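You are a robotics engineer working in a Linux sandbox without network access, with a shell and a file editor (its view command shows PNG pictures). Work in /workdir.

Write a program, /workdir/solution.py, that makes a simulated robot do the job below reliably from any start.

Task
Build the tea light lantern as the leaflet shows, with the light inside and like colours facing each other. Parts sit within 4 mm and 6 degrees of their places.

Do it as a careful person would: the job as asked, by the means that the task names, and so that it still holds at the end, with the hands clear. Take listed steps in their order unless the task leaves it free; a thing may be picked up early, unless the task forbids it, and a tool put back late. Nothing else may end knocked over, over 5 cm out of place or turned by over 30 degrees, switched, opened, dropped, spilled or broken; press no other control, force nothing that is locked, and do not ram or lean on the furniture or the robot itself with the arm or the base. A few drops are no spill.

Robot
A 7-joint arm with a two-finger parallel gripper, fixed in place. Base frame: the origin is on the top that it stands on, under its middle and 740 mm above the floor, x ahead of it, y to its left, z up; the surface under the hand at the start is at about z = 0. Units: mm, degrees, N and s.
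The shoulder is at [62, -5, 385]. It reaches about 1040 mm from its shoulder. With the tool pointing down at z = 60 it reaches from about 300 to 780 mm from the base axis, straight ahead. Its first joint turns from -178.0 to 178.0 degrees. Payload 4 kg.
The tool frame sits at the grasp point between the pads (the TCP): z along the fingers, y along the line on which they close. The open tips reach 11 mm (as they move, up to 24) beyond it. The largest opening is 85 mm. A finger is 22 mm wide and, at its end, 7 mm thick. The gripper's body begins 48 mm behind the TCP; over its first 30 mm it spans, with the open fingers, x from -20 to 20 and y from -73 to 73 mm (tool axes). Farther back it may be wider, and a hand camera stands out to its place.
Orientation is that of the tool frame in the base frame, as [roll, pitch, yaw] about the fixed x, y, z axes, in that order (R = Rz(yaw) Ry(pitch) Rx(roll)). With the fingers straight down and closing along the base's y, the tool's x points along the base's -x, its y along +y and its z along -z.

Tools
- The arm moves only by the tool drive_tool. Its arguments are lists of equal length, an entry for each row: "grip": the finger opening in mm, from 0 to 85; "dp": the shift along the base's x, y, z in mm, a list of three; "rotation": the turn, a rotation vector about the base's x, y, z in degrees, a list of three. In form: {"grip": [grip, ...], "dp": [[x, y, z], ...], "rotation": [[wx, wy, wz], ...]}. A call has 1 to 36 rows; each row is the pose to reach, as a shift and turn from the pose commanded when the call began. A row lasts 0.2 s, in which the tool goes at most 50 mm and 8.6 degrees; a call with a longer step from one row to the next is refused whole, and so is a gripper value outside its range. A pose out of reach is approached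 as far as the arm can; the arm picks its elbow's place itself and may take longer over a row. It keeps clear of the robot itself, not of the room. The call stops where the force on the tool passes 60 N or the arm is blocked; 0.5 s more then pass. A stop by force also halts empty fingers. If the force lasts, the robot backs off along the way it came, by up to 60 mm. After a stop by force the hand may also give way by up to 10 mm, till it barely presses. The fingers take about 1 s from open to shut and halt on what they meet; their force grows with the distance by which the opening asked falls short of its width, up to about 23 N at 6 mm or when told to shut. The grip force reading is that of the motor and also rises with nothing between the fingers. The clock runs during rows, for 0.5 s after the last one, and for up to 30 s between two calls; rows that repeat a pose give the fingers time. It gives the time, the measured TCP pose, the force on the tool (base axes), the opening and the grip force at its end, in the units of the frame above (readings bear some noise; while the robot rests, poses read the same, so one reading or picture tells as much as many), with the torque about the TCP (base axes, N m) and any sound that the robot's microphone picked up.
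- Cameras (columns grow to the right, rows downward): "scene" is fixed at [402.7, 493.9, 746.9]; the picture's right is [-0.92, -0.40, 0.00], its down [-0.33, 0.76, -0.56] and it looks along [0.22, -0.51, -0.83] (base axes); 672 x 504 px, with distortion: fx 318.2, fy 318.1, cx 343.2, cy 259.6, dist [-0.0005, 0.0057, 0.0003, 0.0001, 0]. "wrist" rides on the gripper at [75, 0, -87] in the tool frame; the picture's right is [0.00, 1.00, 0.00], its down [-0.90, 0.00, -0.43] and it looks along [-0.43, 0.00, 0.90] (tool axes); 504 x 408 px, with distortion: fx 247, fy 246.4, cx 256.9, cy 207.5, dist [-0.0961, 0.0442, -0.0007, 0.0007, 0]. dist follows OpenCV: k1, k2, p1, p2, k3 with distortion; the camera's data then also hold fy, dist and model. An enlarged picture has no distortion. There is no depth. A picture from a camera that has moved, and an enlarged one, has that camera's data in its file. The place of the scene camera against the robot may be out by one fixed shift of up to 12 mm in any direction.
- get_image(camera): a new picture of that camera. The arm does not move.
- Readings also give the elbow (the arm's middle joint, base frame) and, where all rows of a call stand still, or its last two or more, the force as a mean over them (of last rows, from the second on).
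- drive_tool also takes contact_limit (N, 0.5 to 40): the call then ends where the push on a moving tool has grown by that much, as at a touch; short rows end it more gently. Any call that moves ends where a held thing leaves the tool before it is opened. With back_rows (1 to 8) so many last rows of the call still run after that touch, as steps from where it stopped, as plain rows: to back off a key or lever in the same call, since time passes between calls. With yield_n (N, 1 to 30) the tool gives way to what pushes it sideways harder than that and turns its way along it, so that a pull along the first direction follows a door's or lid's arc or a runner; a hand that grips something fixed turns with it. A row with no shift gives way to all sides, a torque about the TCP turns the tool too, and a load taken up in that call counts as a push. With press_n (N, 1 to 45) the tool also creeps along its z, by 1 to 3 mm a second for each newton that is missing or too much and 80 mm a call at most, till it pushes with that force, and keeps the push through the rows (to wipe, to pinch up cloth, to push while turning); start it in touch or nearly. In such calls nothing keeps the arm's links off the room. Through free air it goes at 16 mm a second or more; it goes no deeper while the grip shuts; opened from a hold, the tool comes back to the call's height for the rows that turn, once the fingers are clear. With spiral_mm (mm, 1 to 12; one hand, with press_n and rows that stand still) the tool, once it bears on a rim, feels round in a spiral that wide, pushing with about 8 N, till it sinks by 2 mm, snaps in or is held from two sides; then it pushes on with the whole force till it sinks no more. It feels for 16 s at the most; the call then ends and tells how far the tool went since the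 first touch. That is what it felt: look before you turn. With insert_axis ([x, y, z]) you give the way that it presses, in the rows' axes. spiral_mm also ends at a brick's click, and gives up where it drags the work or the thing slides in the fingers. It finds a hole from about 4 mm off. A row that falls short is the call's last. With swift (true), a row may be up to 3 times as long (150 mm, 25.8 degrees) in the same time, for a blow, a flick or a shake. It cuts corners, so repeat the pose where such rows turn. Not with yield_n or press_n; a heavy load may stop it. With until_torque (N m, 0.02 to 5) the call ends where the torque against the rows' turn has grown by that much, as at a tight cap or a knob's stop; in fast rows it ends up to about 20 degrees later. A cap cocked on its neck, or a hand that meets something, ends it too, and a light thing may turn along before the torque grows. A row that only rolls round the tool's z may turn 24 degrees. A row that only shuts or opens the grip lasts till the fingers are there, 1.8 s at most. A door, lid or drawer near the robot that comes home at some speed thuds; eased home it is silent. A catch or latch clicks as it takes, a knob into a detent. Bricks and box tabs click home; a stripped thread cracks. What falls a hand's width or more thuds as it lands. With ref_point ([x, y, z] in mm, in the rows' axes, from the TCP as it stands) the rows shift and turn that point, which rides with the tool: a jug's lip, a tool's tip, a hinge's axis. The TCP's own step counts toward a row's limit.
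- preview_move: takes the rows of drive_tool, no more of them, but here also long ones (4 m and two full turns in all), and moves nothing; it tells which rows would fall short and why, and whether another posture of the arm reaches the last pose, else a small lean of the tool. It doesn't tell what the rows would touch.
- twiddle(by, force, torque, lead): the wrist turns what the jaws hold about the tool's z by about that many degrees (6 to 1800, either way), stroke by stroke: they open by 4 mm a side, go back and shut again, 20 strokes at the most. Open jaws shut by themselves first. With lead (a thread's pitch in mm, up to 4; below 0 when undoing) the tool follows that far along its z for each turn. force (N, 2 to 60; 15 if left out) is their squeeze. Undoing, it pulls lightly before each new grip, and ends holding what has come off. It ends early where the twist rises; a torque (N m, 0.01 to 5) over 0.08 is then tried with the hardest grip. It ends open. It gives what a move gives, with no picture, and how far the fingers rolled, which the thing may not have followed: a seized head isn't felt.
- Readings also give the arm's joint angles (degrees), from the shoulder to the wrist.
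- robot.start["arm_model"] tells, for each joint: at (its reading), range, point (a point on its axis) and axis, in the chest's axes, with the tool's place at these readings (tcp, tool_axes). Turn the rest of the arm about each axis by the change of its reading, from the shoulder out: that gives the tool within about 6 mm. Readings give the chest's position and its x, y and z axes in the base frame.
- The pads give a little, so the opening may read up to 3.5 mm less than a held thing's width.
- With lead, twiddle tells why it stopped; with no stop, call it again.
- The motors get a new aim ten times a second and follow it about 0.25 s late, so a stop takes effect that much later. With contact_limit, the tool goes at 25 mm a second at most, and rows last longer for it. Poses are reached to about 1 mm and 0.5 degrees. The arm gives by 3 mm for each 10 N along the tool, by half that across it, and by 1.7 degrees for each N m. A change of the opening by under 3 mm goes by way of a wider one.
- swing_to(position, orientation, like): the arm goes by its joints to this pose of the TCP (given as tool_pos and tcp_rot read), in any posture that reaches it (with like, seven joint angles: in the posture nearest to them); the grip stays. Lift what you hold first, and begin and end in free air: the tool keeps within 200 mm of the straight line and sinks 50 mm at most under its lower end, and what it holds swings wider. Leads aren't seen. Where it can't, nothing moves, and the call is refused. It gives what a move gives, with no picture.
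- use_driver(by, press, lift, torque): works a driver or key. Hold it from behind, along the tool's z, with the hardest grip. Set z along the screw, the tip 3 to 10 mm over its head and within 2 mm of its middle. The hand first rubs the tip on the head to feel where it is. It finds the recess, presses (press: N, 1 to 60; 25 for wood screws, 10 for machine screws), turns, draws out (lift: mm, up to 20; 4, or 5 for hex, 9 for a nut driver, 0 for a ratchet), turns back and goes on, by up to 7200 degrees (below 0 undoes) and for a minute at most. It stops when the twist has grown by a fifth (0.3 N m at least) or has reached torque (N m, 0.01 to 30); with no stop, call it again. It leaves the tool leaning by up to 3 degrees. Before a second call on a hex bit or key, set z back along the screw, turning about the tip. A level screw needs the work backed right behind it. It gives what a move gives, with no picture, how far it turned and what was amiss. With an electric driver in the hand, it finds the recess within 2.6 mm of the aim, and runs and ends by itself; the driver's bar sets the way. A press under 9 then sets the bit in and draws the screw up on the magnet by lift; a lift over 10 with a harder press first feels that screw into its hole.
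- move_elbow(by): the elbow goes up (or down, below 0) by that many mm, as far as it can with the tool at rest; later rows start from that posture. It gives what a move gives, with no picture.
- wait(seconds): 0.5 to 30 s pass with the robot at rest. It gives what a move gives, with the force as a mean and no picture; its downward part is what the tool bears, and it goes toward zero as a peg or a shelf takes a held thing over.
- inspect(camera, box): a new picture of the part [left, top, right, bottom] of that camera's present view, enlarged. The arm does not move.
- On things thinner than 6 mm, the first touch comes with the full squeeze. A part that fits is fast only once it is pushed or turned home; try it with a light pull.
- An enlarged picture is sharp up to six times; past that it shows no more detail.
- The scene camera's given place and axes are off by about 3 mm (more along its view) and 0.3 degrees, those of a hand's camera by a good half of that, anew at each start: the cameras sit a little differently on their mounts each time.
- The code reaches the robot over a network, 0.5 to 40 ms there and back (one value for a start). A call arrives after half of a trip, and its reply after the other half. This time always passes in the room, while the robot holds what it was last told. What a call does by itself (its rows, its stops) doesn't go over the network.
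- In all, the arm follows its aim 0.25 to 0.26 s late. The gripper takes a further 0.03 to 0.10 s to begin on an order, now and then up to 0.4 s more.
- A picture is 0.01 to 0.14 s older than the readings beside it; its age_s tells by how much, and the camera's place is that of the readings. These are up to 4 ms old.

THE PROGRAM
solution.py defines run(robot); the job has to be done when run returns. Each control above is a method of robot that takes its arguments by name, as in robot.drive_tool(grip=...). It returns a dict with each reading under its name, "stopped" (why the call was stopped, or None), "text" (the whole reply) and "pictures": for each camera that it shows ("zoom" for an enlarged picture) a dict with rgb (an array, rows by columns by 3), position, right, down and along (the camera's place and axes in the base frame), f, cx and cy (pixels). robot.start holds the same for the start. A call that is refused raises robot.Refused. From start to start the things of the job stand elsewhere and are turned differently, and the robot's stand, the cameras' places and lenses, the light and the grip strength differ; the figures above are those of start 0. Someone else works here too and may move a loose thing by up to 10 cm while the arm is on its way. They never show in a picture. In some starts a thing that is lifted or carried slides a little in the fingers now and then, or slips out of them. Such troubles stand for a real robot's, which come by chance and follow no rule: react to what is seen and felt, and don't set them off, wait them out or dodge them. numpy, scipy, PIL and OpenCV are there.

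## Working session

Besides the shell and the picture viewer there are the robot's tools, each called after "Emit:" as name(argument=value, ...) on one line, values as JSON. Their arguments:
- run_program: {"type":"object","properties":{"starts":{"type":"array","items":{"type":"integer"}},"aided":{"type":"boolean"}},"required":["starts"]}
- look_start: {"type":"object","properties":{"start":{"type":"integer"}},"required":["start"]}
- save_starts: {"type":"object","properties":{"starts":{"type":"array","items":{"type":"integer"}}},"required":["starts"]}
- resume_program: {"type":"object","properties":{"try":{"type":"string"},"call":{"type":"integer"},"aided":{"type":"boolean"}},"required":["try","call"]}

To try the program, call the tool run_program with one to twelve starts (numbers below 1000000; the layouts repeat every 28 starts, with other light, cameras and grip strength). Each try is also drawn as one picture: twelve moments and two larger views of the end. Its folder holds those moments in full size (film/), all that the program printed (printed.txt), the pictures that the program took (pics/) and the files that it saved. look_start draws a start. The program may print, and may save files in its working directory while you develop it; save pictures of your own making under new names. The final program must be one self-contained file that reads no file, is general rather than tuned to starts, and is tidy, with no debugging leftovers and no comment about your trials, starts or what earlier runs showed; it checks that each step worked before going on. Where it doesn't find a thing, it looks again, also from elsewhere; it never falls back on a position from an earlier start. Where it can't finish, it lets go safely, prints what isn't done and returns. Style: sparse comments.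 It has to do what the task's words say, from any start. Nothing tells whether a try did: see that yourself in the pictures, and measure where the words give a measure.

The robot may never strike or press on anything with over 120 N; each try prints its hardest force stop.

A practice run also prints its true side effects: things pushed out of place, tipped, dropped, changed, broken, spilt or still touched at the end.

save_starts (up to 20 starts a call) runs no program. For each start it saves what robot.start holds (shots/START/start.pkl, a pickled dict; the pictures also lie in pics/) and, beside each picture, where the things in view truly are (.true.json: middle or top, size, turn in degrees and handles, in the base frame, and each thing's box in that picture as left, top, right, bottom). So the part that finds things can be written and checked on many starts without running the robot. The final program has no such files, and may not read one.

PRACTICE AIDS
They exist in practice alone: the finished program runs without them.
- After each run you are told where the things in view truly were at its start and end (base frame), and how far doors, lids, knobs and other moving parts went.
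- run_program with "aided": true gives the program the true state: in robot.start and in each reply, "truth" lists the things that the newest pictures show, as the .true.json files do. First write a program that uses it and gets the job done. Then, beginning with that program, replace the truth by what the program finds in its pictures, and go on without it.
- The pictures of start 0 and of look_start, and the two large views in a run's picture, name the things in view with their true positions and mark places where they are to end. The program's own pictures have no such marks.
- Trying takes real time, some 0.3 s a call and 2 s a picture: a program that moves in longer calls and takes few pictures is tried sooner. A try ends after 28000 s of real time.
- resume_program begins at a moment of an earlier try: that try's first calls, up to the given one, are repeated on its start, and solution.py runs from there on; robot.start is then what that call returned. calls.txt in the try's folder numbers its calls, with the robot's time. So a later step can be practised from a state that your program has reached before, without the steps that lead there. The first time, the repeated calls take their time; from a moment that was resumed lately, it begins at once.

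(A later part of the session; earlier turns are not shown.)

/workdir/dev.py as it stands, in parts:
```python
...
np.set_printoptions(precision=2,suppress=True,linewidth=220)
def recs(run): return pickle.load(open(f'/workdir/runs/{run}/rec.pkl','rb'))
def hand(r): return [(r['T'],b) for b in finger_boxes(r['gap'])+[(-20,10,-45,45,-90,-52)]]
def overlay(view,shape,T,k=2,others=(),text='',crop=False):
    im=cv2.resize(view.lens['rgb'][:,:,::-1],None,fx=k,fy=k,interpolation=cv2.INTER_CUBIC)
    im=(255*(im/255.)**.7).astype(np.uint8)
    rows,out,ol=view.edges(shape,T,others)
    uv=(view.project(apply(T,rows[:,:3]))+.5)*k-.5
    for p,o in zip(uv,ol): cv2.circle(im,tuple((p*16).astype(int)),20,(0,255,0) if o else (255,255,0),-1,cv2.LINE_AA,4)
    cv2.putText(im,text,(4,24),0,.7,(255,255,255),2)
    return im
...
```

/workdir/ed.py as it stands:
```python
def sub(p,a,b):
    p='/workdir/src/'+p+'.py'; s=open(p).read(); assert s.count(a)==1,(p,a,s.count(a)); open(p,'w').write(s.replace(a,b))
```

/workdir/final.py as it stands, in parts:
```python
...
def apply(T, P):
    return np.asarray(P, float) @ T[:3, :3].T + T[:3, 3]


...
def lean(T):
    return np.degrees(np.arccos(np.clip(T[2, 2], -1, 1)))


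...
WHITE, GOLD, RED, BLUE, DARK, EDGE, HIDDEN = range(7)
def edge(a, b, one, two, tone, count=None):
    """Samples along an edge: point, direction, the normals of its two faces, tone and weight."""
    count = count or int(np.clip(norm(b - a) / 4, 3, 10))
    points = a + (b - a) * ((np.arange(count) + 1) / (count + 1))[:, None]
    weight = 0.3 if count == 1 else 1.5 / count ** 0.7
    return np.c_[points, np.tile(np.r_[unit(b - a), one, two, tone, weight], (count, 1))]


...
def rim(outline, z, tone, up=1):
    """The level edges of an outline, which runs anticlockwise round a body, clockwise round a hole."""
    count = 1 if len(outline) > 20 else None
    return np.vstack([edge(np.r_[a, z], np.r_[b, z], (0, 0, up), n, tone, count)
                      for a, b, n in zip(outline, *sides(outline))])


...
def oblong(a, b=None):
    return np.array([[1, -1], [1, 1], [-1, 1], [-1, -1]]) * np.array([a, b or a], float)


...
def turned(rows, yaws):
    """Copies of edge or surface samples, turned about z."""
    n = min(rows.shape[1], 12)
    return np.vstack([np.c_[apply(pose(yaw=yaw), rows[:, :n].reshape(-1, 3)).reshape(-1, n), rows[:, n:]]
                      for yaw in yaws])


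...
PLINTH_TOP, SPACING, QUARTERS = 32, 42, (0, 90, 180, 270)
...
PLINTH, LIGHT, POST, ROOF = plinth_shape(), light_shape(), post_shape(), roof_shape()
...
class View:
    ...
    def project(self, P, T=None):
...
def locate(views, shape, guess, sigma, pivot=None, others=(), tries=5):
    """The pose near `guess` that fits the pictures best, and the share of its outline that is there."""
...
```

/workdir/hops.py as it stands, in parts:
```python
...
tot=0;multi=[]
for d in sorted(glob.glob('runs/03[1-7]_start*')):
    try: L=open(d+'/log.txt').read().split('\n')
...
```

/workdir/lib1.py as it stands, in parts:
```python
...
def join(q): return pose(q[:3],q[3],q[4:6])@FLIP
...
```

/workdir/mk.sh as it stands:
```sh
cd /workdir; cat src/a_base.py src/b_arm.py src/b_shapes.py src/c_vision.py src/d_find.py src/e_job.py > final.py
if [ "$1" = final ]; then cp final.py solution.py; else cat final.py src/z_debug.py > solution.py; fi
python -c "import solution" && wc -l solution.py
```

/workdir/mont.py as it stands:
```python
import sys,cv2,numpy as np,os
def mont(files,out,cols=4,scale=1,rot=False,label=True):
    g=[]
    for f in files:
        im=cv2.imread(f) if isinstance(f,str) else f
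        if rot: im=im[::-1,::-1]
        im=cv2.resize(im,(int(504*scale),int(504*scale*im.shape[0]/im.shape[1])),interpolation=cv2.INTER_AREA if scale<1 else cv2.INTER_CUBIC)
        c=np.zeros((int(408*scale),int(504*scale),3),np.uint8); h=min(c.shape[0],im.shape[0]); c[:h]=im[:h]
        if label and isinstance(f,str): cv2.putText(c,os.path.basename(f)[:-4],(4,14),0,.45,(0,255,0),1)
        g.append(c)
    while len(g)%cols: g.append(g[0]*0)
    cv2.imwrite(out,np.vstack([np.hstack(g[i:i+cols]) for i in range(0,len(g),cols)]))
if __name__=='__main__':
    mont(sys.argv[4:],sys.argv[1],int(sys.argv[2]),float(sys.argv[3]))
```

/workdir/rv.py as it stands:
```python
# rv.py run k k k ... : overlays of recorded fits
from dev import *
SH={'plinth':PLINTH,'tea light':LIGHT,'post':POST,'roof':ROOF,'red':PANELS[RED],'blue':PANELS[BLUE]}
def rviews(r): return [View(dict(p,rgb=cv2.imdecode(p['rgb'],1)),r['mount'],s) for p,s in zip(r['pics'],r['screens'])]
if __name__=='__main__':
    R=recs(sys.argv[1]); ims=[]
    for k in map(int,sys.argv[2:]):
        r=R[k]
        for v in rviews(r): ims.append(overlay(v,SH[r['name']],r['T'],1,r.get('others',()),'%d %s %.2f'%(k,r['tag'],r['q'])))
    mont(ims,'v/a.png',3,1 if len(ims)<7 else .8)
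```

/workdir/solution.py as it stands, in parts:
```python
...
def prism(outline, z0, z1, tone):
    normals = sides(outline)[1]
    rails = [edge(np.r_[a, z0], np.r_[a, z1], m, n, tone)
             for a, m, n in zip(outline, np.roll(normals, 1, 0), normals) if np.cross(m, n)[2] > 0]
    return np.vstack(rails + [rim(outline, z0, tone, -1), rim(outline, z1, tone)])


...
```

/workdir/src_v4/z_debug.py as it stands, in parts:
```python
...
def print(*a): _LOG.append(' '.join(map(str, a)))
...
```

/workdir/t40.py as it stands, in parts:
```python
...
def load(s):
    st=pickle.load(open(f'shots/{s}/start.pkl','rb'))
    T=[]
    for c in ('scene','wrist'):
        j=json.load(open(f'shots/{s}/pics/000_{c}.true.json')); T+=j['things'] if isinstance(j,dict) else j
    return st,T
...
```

View /workdir/v/a.png

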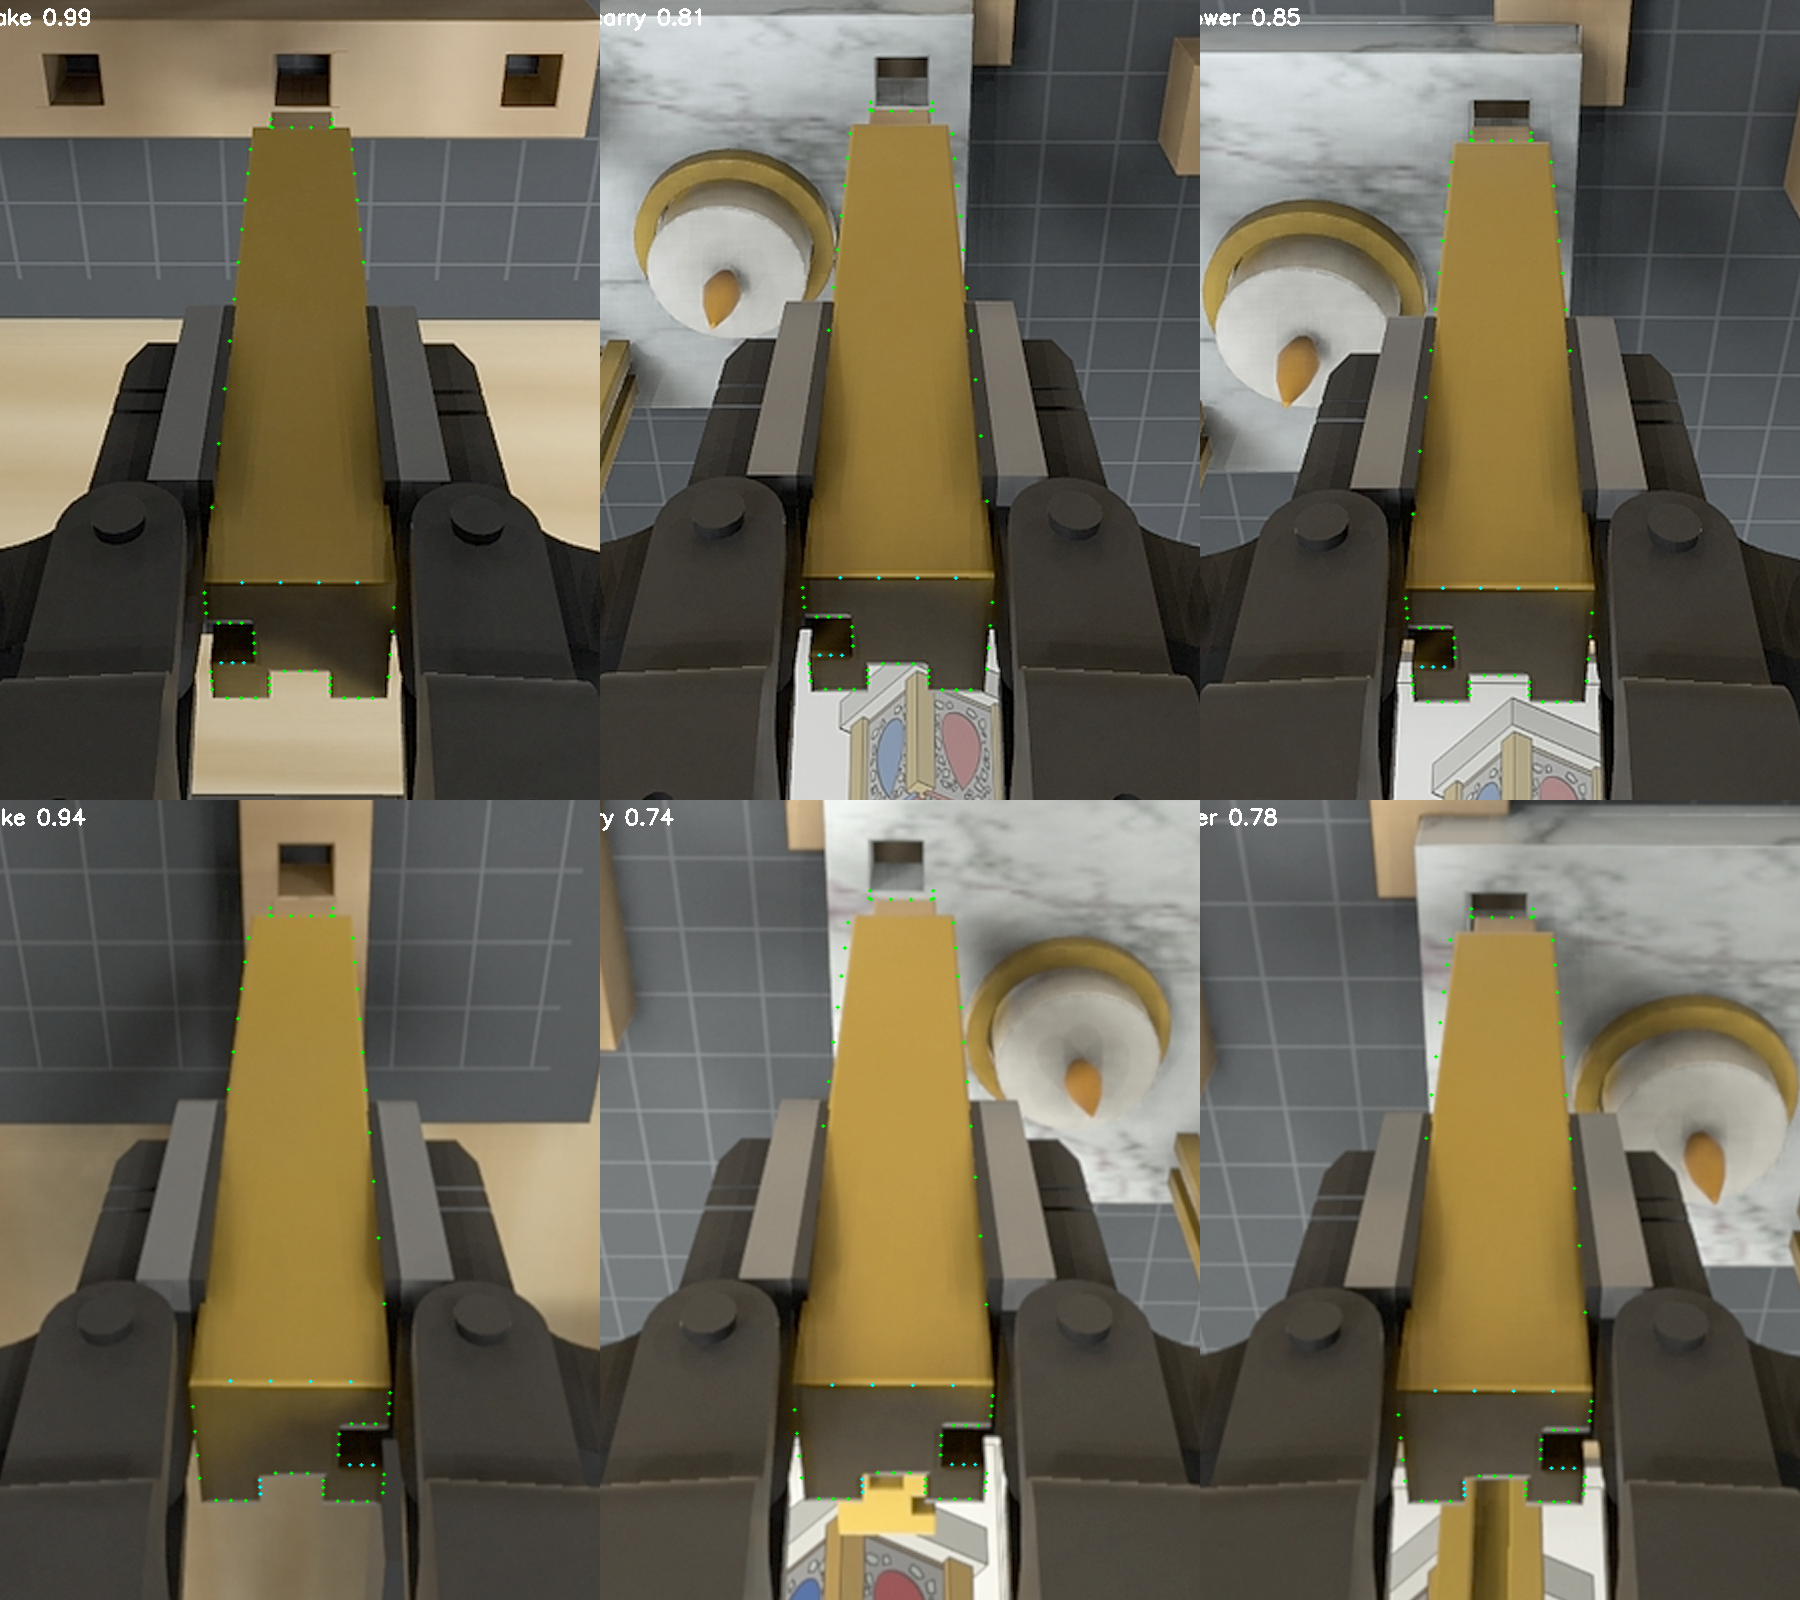

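```bash
cd /workdir && nproc && cat > t51.py <<'E'
import os
os.environ['OMP_NUM_THREADS']='1';os.environ['OPENBLAS_NUM_THREADS']='1'
from dev import *
from rv import rviews
from multiprocessing import Pool
import copy
cv2.setNumThreads(1)
def variant(name):
    S=copy.deepcopy(POST)
    if name=='base': return S
    z=float(name[1:])
    extra=[rim(oblong(6),-z,GOLD,-1)]
    if name[0] in 'bc':
        # shoulder samples beside the tenon
        for a,b in (((-9,-9),(-6.5,-9)),((6.5,-9),(9,-9))):
            e=edge(np.r_[a,0.],np.r_[b,0.],(0,0,-1),(0,-1,0),GOLD,1); e[:,13]=.8
            extra.append(turned(e,QUARTERS))
    if name[0]=='c': extra=extra[1:]
    S.rows=np.vstack([S.rows]+extra)
    return S
names=sys.argv[1:]
V={n:variant(n) for n in names}
def work(d):
    R=pickle.load(open(d+'/rec.pkl','rb')); out=[]
    for k,r in enumerate(R):
        if r.get('name')!='post' or r['truth'] is None or not (r['tag'].endswith('gauge<carry') or r['tag'].endswith('gauge<take')): continue
        if lean(r['T'])>10: continue
        vs=rviews(r); row=[]
        for n in names:
            T,q=locate(vs,V[n],r['guess'],r['sigma'],r['pivot'],r['others'])
            c=apply(T,(0,0,41.5))-r['truth']['centre']
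            x=r['pivot'][:3,0]*np.sign(r['pivot'][:3,0]@(vs[0].T[:3,3]-r['pivot'][:3,3]))
            row.append([c@x,c@r['pivot'][:3,1],c[2],q,*(apply(T,(0,0,-17))-apply(r['guess'],(0,0,-17)))])
        out.append((d,k,r['tag'],np.array(row)))
    return out
if __name__=='__main__':
    ds=[d for d in sorted(glob.glob('runs/03[1-7]_start*')) if os.path.exists(d+'/rec.pkl')]
    with Pool() as p: res=sum(p.map(work,ds,1),[])
    pickle.dump(res,open('v/t51.pkl','wb'))
    for tag in ('take','carry'):
        A=np.array([r[3] for r in res if r[2].endswith(tag)])
        print(tag,len(A))
        for i,n in enumerate(names):
            a=A[:,i]; print(' ',n,'mean',a[:,:4].mean(0),'sd',a[:,:3].std(0),'|x|>1.2: %d >2: %d'%((abs(a[:,0])>1.2).sum(),(abs(a[:,0])>2).sum()),'q<.6',(a[:,3]<.6).sum(),'minq %.2f'%a[:,3].min())
E
time python t51.py base a13.5 a14.5 b13.5 c1
```

```text
2
take 272
  base mean [-0.24  0.04 -0.14  0.89] sd [0.52 0.42 0.85] |x|>1.2: 11 >2: 0 q<.6 0 minq 0.67
  a13.5 mean [-0.24  0.04 -0.15  0.87] sd [0.52 0.42 0.77] |x|>1.2: 10 >2: 0 q<.6 1 minq 0.49
  a14.5 mean [-0.29  0.04 -0.2   0.88] sd [0.51 0.42 0.97] |x|>1.2: 8 >2: 1 q<.6 1 minq 0.50
  b13.5 mean [-0.3   0.04 -0.19  0.88] sd [0.46 0.41 0.9 ] |x|>1.2: 8 >2: 0 q<.6 2 minq 0.46
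  c1 mean [-0.3   0.04 -0.15  0.89] sd [0.46 0.42 0.83] |x|>1.2: 6 >2: 0 q<.6 0 minq 0.69
carry 271
  base mean [-0.08  0.04 -0.14  0.9 ] sd [0.81 0.44 0.95] |x|>1.2: 34 >2: 5 q<.6 2 minq 0.55
  a13.5 mean [-0.31  0.03 -0.17  0.91] sd [0.45 0.44 0.98] |x|>1.2: 5 >2: 0 q<.6 2 minq 0.54
  a14.5 mean [-0.38  0.03 -0.16  0.91] sd [0.46 0.44 0.86] |x|>1.2: 6 >2: 0 q<.6 2 minq 0.56
  b13.5 mean [-0.35  0.03 -0.19  0.91] sd [0.42 0.44 0.69] |x|>1.2: 5 >2: 0 q<.6 2 minq 0.54
  c1 mean [-0.35  0.03 -0.17  0.91] sd [0.42 0.44 0.88] |x|>1.2: 4 >2: 0 q<.6 2 minq 0.56
real	5m35.029s
user	10m35.431s
sys	0m15.860s
```

```bash
cd /workdir && cat > t52.py <<'E'
import pickle,numpy as np,sys
np.set_printoptions(precision=1,suppress=True,linewidth=220)
res=pickle.load(open('v/t51.pkl','rb'))
for d,k,tag,a in res:
    if (abs(a[1:,2])>2.5).any() or (a[1:,3]<.65).any() or (abs(a[1:,0])>1.4).any():
        print(d[5:],k,tag[-5:],' | '.join('%5.1f %5.1f %.2f'%(r[0],r[2],r[3]) for r in a))
E
python t52.py
```

```text
031_start112 30 <take   1.1  -0.1 0.82 |  -1.0  -5.0 0.49 |  -1.1  -5.0 0.50 |  -1.2  -5.0 0.56 |  -0.5  -0.0 0.81
031_start116 20 <take  -0.7  -0.2 0.83 |  -0.8  -0.1 0.81 |  -1.1  -3.6 0.84 |  -0.8  -0.1 0.82 |  -0.8  -0.2 0.82
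031_start121 24 <take  -0.6  -8.5 0.77 |  -0.4  -3.5 0.77 |  -0.6  -8.6 0.79 |  -0.6  -8.6 0.76 |  -0.6  -8.5 0.78
031_start121 25 carry  -0.3  -7.8 0.73 |  -0.0  -3.2 0.76 |  -0.0  -3.3 0.75 |  -0.0  -3.1 0.77 |  -0.4  -7.8 0.74
032_start241 20 <take  -0.4  -1.1 0.79 |   0.8  -0.6 0.63 |   0.8  -0.6 0.64 |  -0.4  -1.1 0.79 |  -0.4  -1.1 0.80
032_start261 36 carry  -0.6  -2.1 0.55 |   1.8   7.7 0.71 |  -0.5  -2.2 0.58 |  -0.6  -2.1 0.54 |  -0.6  -2.1 0.56
032_start261 37 carry  -2.6  -8.8 0.60 |  -1.2  -8.6 0.54 |  -1.5  -8.7 0.56 |   0.3  -1.3 0.59 |  -0.2  -6.7 0.59
032_start279 14 <take   0.1   0.3 0.78 |   0.0   0.3 0.79 |  -0.6  -3.4 0.85 |   0.0   0.3 0.79 |   0.0   0.3 0.79
034_start301 28 <take  -1.6  -1.0 0.86 |  -1.3  -0.6 0.88 |  -0.8   0.1 0.81 |  -1.3  -0.6 0.88 |  -1.5  -0.9 0.87
034_start303 22 <take  -0.1   0.2 0.78 |  -0.2  -0.0 0.79 |  -0.1   0.2 0.79 |  -0.3  -0.1 0.46 |  -0.1   0.1 0.79
035_start321 54 <take  -1.2  -7.9 0.79 |  -0.9  -8.0 0.77 |  -1.2  -8.0 0.80 |  -1.2  -7.9 0.75 |  -1.0  -7.3 0.79
035_start321 55 carry  -0.8  -6.9 0.79 |  -0.4  -7.0 0.74 |  -0.8  -6.9 0.77 |  -0.8  -6.9 0.75 |  -0.8  -6.9 0.80
035_start322 50 <take  -0.3  -1.2 0.88 |   1.6  -0.4 0.83 |   2.1  -0.2 0.85 |  -0.3  -1.1 0.88 |  -0.3  -1.1 0.89
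037_start502 31 carry  -0.3   0.6 0.90 |  -0.9  -4.0 0.57 |  -1.0  -3.9 0.61 |  -1.1  -3.7 0.60 |  -0.8  -0.2 0.88
037_start505 23 <take   0.5  -0.2 0.72 |   0.4  -0.2 0.72 |  -0.1  -3.8 0.85 |   0.4  -0.2 0.73 |   0.4  -0.2 0.72
037_start510 30 <take  -1.3  -0.4 0.94 |  -1.4  -0.4 0.95 |  -1.6  -0.4 0.95 |  -1.3  -0.4 0.95 |  -1.3  -0.4 0.95
```

```bash
cd /workdir && cat > t50.py <<'E'
from dev import *
from rv import rviews,SH
ims=[]
for run,ks in (('031_start121',(24,25)),('035_start321',(54,55)),('032_start261',(36,37))):
    R=recs(run)
    for k in ks:
        r=R[k]; v=rviews(r)[0]
        im=overlay(v,POST,r['T'],2,r.get('others',()))
        uv=v.project(apply(r['T'],[(0,0,0)]))[0]*2
        x=int(np.clip(uv[0]-250,0,im.shape[1]-500))
        ims.append(im[:800,x:x+500])
        print(run,k,r['truth']['centre'],apply(r['T'],(0,0,41.5)),apply(r['guess'],(0,0,41.5)))
cv2.imwrite('v/a.png',cv2.resize(np.vstack([np.hstack(ims[::2]),np.hstack(ims[1::2])]),None,fx=.8,fy=.8,interpolation=cv2.INTER_AREA))
E
python t50.py; grep -n "@2[3-9] \|@3[01] " runs/031_start121/log.txt | cut -c1-180; grep -n "@5[3-9] " runs/035_start321/log.txt | cut -c1-180; grep -n "@3[4-9] \|@4[0-2] " runs/032_start261/log.txt | cut -c1-180
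```

```text
031_start121 24 [781.0, 265.0, 105.0] [780.38 264.91  96.51] [780.43 265.2  113.62]
031_start121 25 [781.0, 265.0, 105.0] [780.65 264.88  97.19] [780.38 264.91  96.51]
035_start321 54 [731.0, 265.0, 110.0] [729.78 264.63 102.09] [730.15 264.8  115.66]
035_start321 55 [731.0, 265.0, 110.0] [730.21 264.69 103.06] [729.78 264.63 102.09]
032_start261 36 [592.0, 276.0, 116.0] [591.04 275.39 113.89] [591.76 277.34 118.6 ]
032_start261 37 [592.0, 276.0, 116.0] [591.26 273.41 107.18] [591.76 277.34 118.6 ]
108:  @23 166.0 post see<descend q 0.81 [780.63 264.93  69.32] K [231.  30.  69.] yaw 0.1 tilt 0.1 moved [ 0.3   0.23 -0.41] ERR [-0.37 -0.07 -0.68] 0.0 0
113:  @24 171.2 post gauge<take q 0.77 [780.38 264.91  96.51] K [231.  30.  96.] yaw 0.2 tilt 1.6 moved [ -0.05  -0.29 -17.11] ERR [-0.62 -0.09 -8.49] 0.0 1
117:  @25 171.2 post gauge<carry q 0.73 [780.65 264.88  97.19] K [231.  30.  97.] yaw 0.2 tilt 1.7 moved [ 0.27 -0.03  0.68] ERR [-0.35 -0.12 -7.81] 0.0 1
125:  @26 179.4 post gauge<lower q 0.71 [780.99 265.76  77.03] K [231.  30.  77.] yaw 0.1 tilt 1.7 moved [-1.44  0.24 -1.19] ERR [-1.01 -0.24 -8.97] 0.0 1
127:  @27 181.4 post gauge<lower q 0.63 [781.01 265.6   68.  ] K [231.  30.  68.] yaw 0.2 tilt 1.8 moved [ 0.31  0.03 -0.13] ERR [ 0.01 -0.4  -9.  ] 0.0 1
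132:  @29 185.7 post see<approach q 0.87 [780.19 265.04  69.06] K [231.  30.  69.] yaw -0.4 tilt 0.2 moved [-0.81 -0.55  1.06] ERR [-0.81  0.04 -0.94] 0.0 0
137:  @30 191.8 post see<descend q 0.86 [779.94 265.02  69.36] K [230.  30.  69.] yaw -0.5 tilt 0.4 moved [-0.26 -0.03  0.3 ] ERR [-1.06  0.02 -0.64] 0.0 0
142:  @31 197.2 post gauge<take q 0.86 [780.11 265.16 114.76] K [231.  30. 115.] yaw -0.3 tilt 0.4 moved [ 0.47 -0.1   0.21] ERR [-0.89  0.16 -0.24] 0.0 0
223:  @53 405.1 post see<descend q 0.81 [730.65 264.8   69.76] K [231.  30.  70.] yaw -0.2 tilt 0.1 moved [ 0.03  0.21 -0.39] ERR [-0.35 -0.2  -0.24] 0.0 0
228:  @54 410.2 post gauge<take q 0.79 [729.78 264.63 102.09] K [230.  30. 102.] yaw -0.1 tilt 1.4 moved [ -0.37  -0.17 -13.57] ERR [-1.22 -0.37 -7.91] 0.0 0
232:  @55 410.2 post gauge<carry q 0.79 [730.21 264.69 103.06] K [230.  30. 103.] yaw -0.3 tilt 1.7 moved [0.42 0.06 0.98] ERR [-0.79 -0.31 -6.94] 0.0 0
243:  @56 421.2 post gauge<lower q 0.79 [730.43 264.46  78.65] K [231.  30.  79.] yaw -0.2 tilt 1.0 moved [-0.38 -0.33 -0.22] ERR [-0.57 -0.54 -7.35] 0.0 1
245:  @57 423.4 post gauge<lower q 0.72 [729.84 264.53  67.75] K [230.  30.  68.] yaw -0.2 tilt 0.9 moved [0.31 0.05 0.2 ] ERR [-0.16 -0.47 -7.25] 0.0 1
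250:  @59 427.5 post see<approach q 0.93 [730.79 264.98  68.58] K [231.  31.  69.] yaw -0.5 tilt 0.3 moved [0.95 0.45 0.83] ERR [-0.21 -0.02 -1.42] 0.0 0
137:  @34 189.2 post see<descend q 0.98 [727.7  265.14  70.29] K [178.  30.  70.] yaw -0.1 tilt 0.1 moved [-0.66 -0.01  0.22] ERR [-0.3   0.14  0.29] 0.0 0
145:  @35 197.3 post gauge<take q 1.00 [728.78 264.23 115.01] K [179.  29. 115.] yaw -0.0 tilt 0.1 moved [-0.14 -0.71 -0.58] ERR [-0.22  0.23  0.01] 0.0 0
148:  @36 203.9 post gauge<carry q 0.55 [591.04 275.39 113.89] K [ 42.  40. 113.] yaw -179.9 tilt 3.8 moved [-0.72 -1.95 -4.71] ERR [-0.96 -0.61 -2.11] 180.0 2
149:  @37 203.9 post gauge<carry q 0.60 [591.26 273.41 107.18] K [ 42.  38. 107.] yaw -179.3 tilt 7.1 moved [ -0.5   -3.93 -11.42] ERR [-0.74 -2.59 -8.82] 180.0 2
153:  @38 207.3 post gauge<lower q 0.94 [590.94 275.35  90.54] K [41. 40. 90.] yaw -179.7 tilt 1.7 moved [-0.8  -1.32 -2.47] ERR [-1.06  0.35  0.54] 180.0 2
155:  @39 209.0 post gauge<lower q 0.94 [591.27 275.54  90.3 ] K [42. 40. 90.] yaw -179.7 tilt 2.0 moved [ 0.03 -0.21 -0.23] ERR [-0.73 -0.46  0.3 ] 180.0 2
157:  @40 210.2 post gauge<lower q 0.94 [590.96 275.13  96.12] K [41. 40. 96.] yaw -179.8 tilt 1.9 moved [ 0.09 -0.21  0.02] ERR [-0.04  0.13  0.12] 180.0 2
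161:  @41 215.1 post gauge<lower q 0.96 [592.09 276.92  73.78] K [43. 42. 73.] yaw -179.8 tilt 0.2 moved [-0.16 -0.04  0.47] ERR [-0.91 -0.08 -0.22] 180.0 0
165:  @42 218.3 plinth see_plinth<seated q 0.84 [549.98 235.11  23.53] K [ 0.  0. 23.] yaw 0.1 tilt 0.0 moved [0.07 0.22 0.02] ERR [-0.02  0.11  0.53] -180.0 0
```

View /workdir/v/a.png

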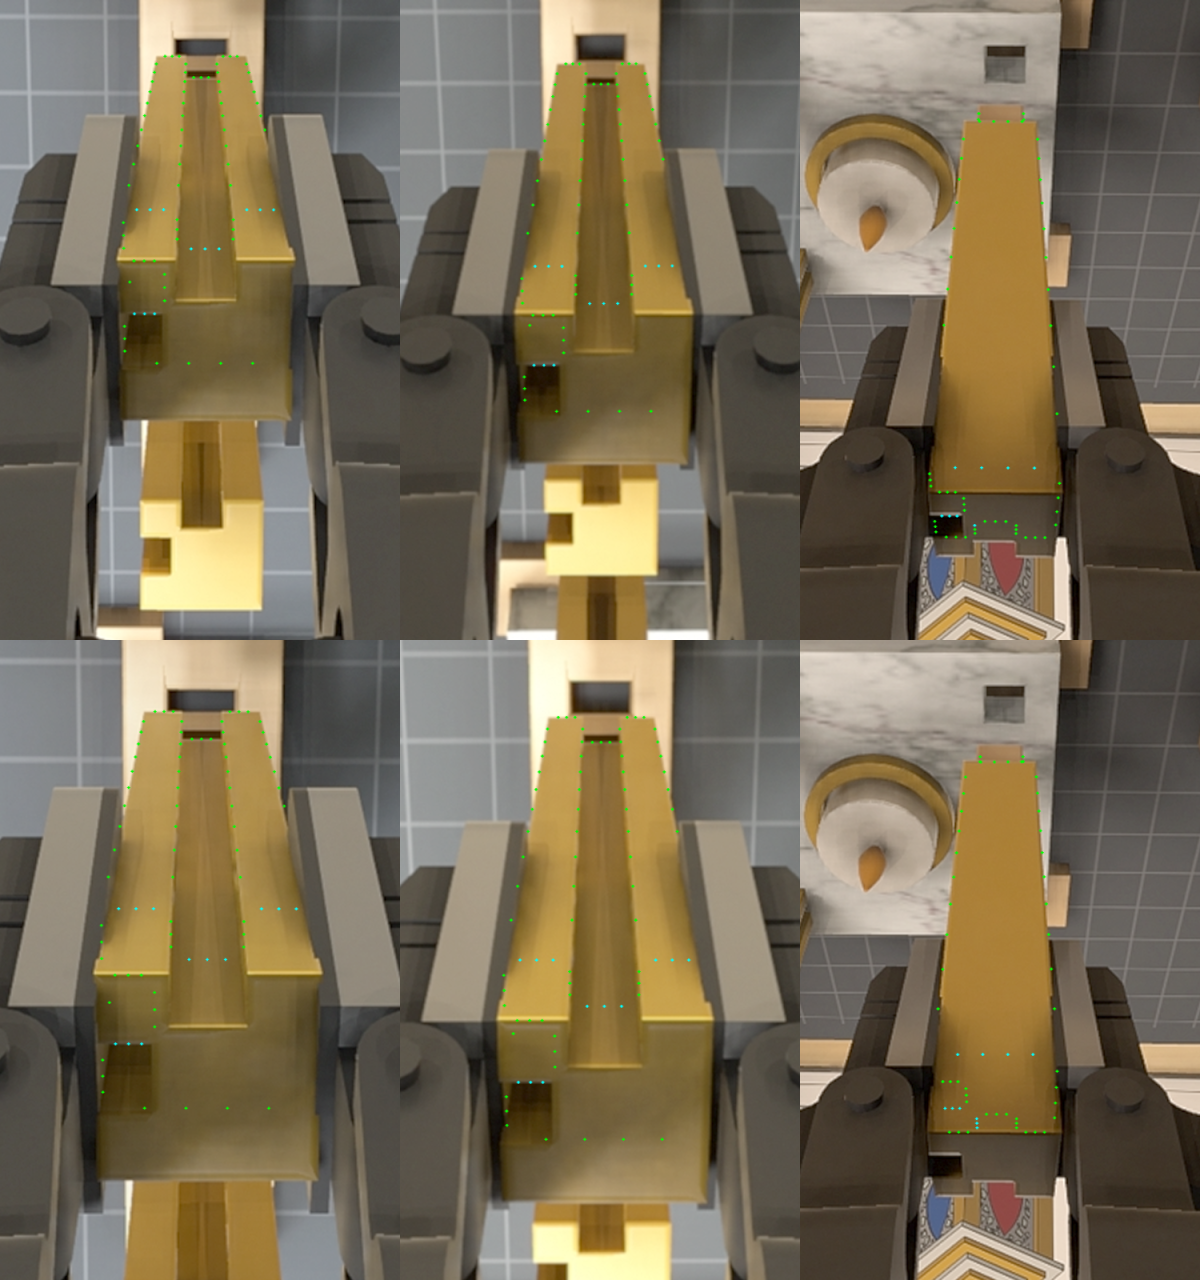

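```bash
cd /workdir && cp solution.py sol_038.py && cat ed.py && python - <<'E'
from ed import sub
sub('b_shapes','''    edges = [prism(outline, 0, 100, GOLD), tenon[tenon[:, 5] > 0.5], rim(oblong(4), -17, GOLD, -1)]
''','''    shoulder = np.vstack([edge(np.r_[x, -9, 0], np.r_[x + 2.5, -9, 0], (0, 0, -1), (0, -1, 0), GOLD, 1)
                          for x in (-9, 6.5)])
    shoulder[:, 13] = 0.8  # only its ends tell it from the tenon's tip
    edges = [prism(outline, 0, 100, GOLD), turned(shoulder, QUARTERS), tenon[tenon[:, 5] > 0.5],
             rim(oblong(4), -17, GOLD, -1)]
''')
E
cat > t53.py <<'E'
import os
os.environ['OMP_NUM_THREADS']='1';os.environ['OPENBLAS_NUM_THREADS']='1'
from dev import *
from rv import rviews
from multiprocessing import Pool
cv2.setNumThreads(1)
def work(d):
    R=pickle.load(open(d+'/rec.pkl','rb')); out=[]
    for k,r in enumerate(R):
        if r.get('name')!='post' or r.get('truth') is None or 'sigma' not in r or 'guess' not in r: continue
        if r['tag'].endswith('gauge<carry') or r['tag'].endswith('gauge<take'): continue
        if not ('see<' in r['tag'] or 'gauge<' in r['tag']) or k%2: continue
        T,q=locate(rviews(r),POST,r['guess'],r['sigma'],r['pivot'],r['others'])
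        e=[norm(apply(X,(0,0,41.5))-r['truth']['centre']) for X in (r['T'],T)]
        out.append((d,k,r['tag'],e[0],r['q'],e[1],q))
    return out
if __name__=='__main__':
    ds=[d for d in sorted(glob.glob('runs/03[1-7]_start*')) if os.path.exists(d+'/rec.pkl')]
    with Pool() as p: res=sum(p.map(work,ds,1),[])
    for tag in sorted({r[2] for r in res}):
        A=np.array([r[3:] for r in res if r[2]==tag])
        print(tag,len(A),'median',np.median(A,0),'err>2:',(A[:,0]>2).sum(),(A[:,2]>2).sum(),'q<.6:',(A[:,1]<.6).sum(),(A[:,3]<.6).sum())
E
time python t53.py
```

```text
def sub(p,a,b):
    p='/workdir/src/'+p+'.py'; s=open(p).read(); assert s.count(a)==1,(p,a,s.count(a)); open(p,'w').write(s.replace(a,b))
post gauge<lower 291 median [0.86 0.91 0.82 0.92] err>2: 34 21 q<.6: 6 4
post see<approach 183 median [0.54 0.96 0.56 0.95] err>2: 0 0 q<.6: 0 0
post see<descend 91 median [0.67 0.91 0.68 0.91] err>2: 0 0 q<.6: 0 0
post see<seated 326 median [0.73 0.95 0.73 0.96] err>2: 0 0 q<.6: 0 0
real	1m55.473s
user	3m28.294s
sys	0m17.086s
```

```bash
cd /workdir && sh mk.sh && wc -l solution.py final.py
```

```text
1690 solution.py
  1690 solution.py
  1608 final.py
  3298 total
```

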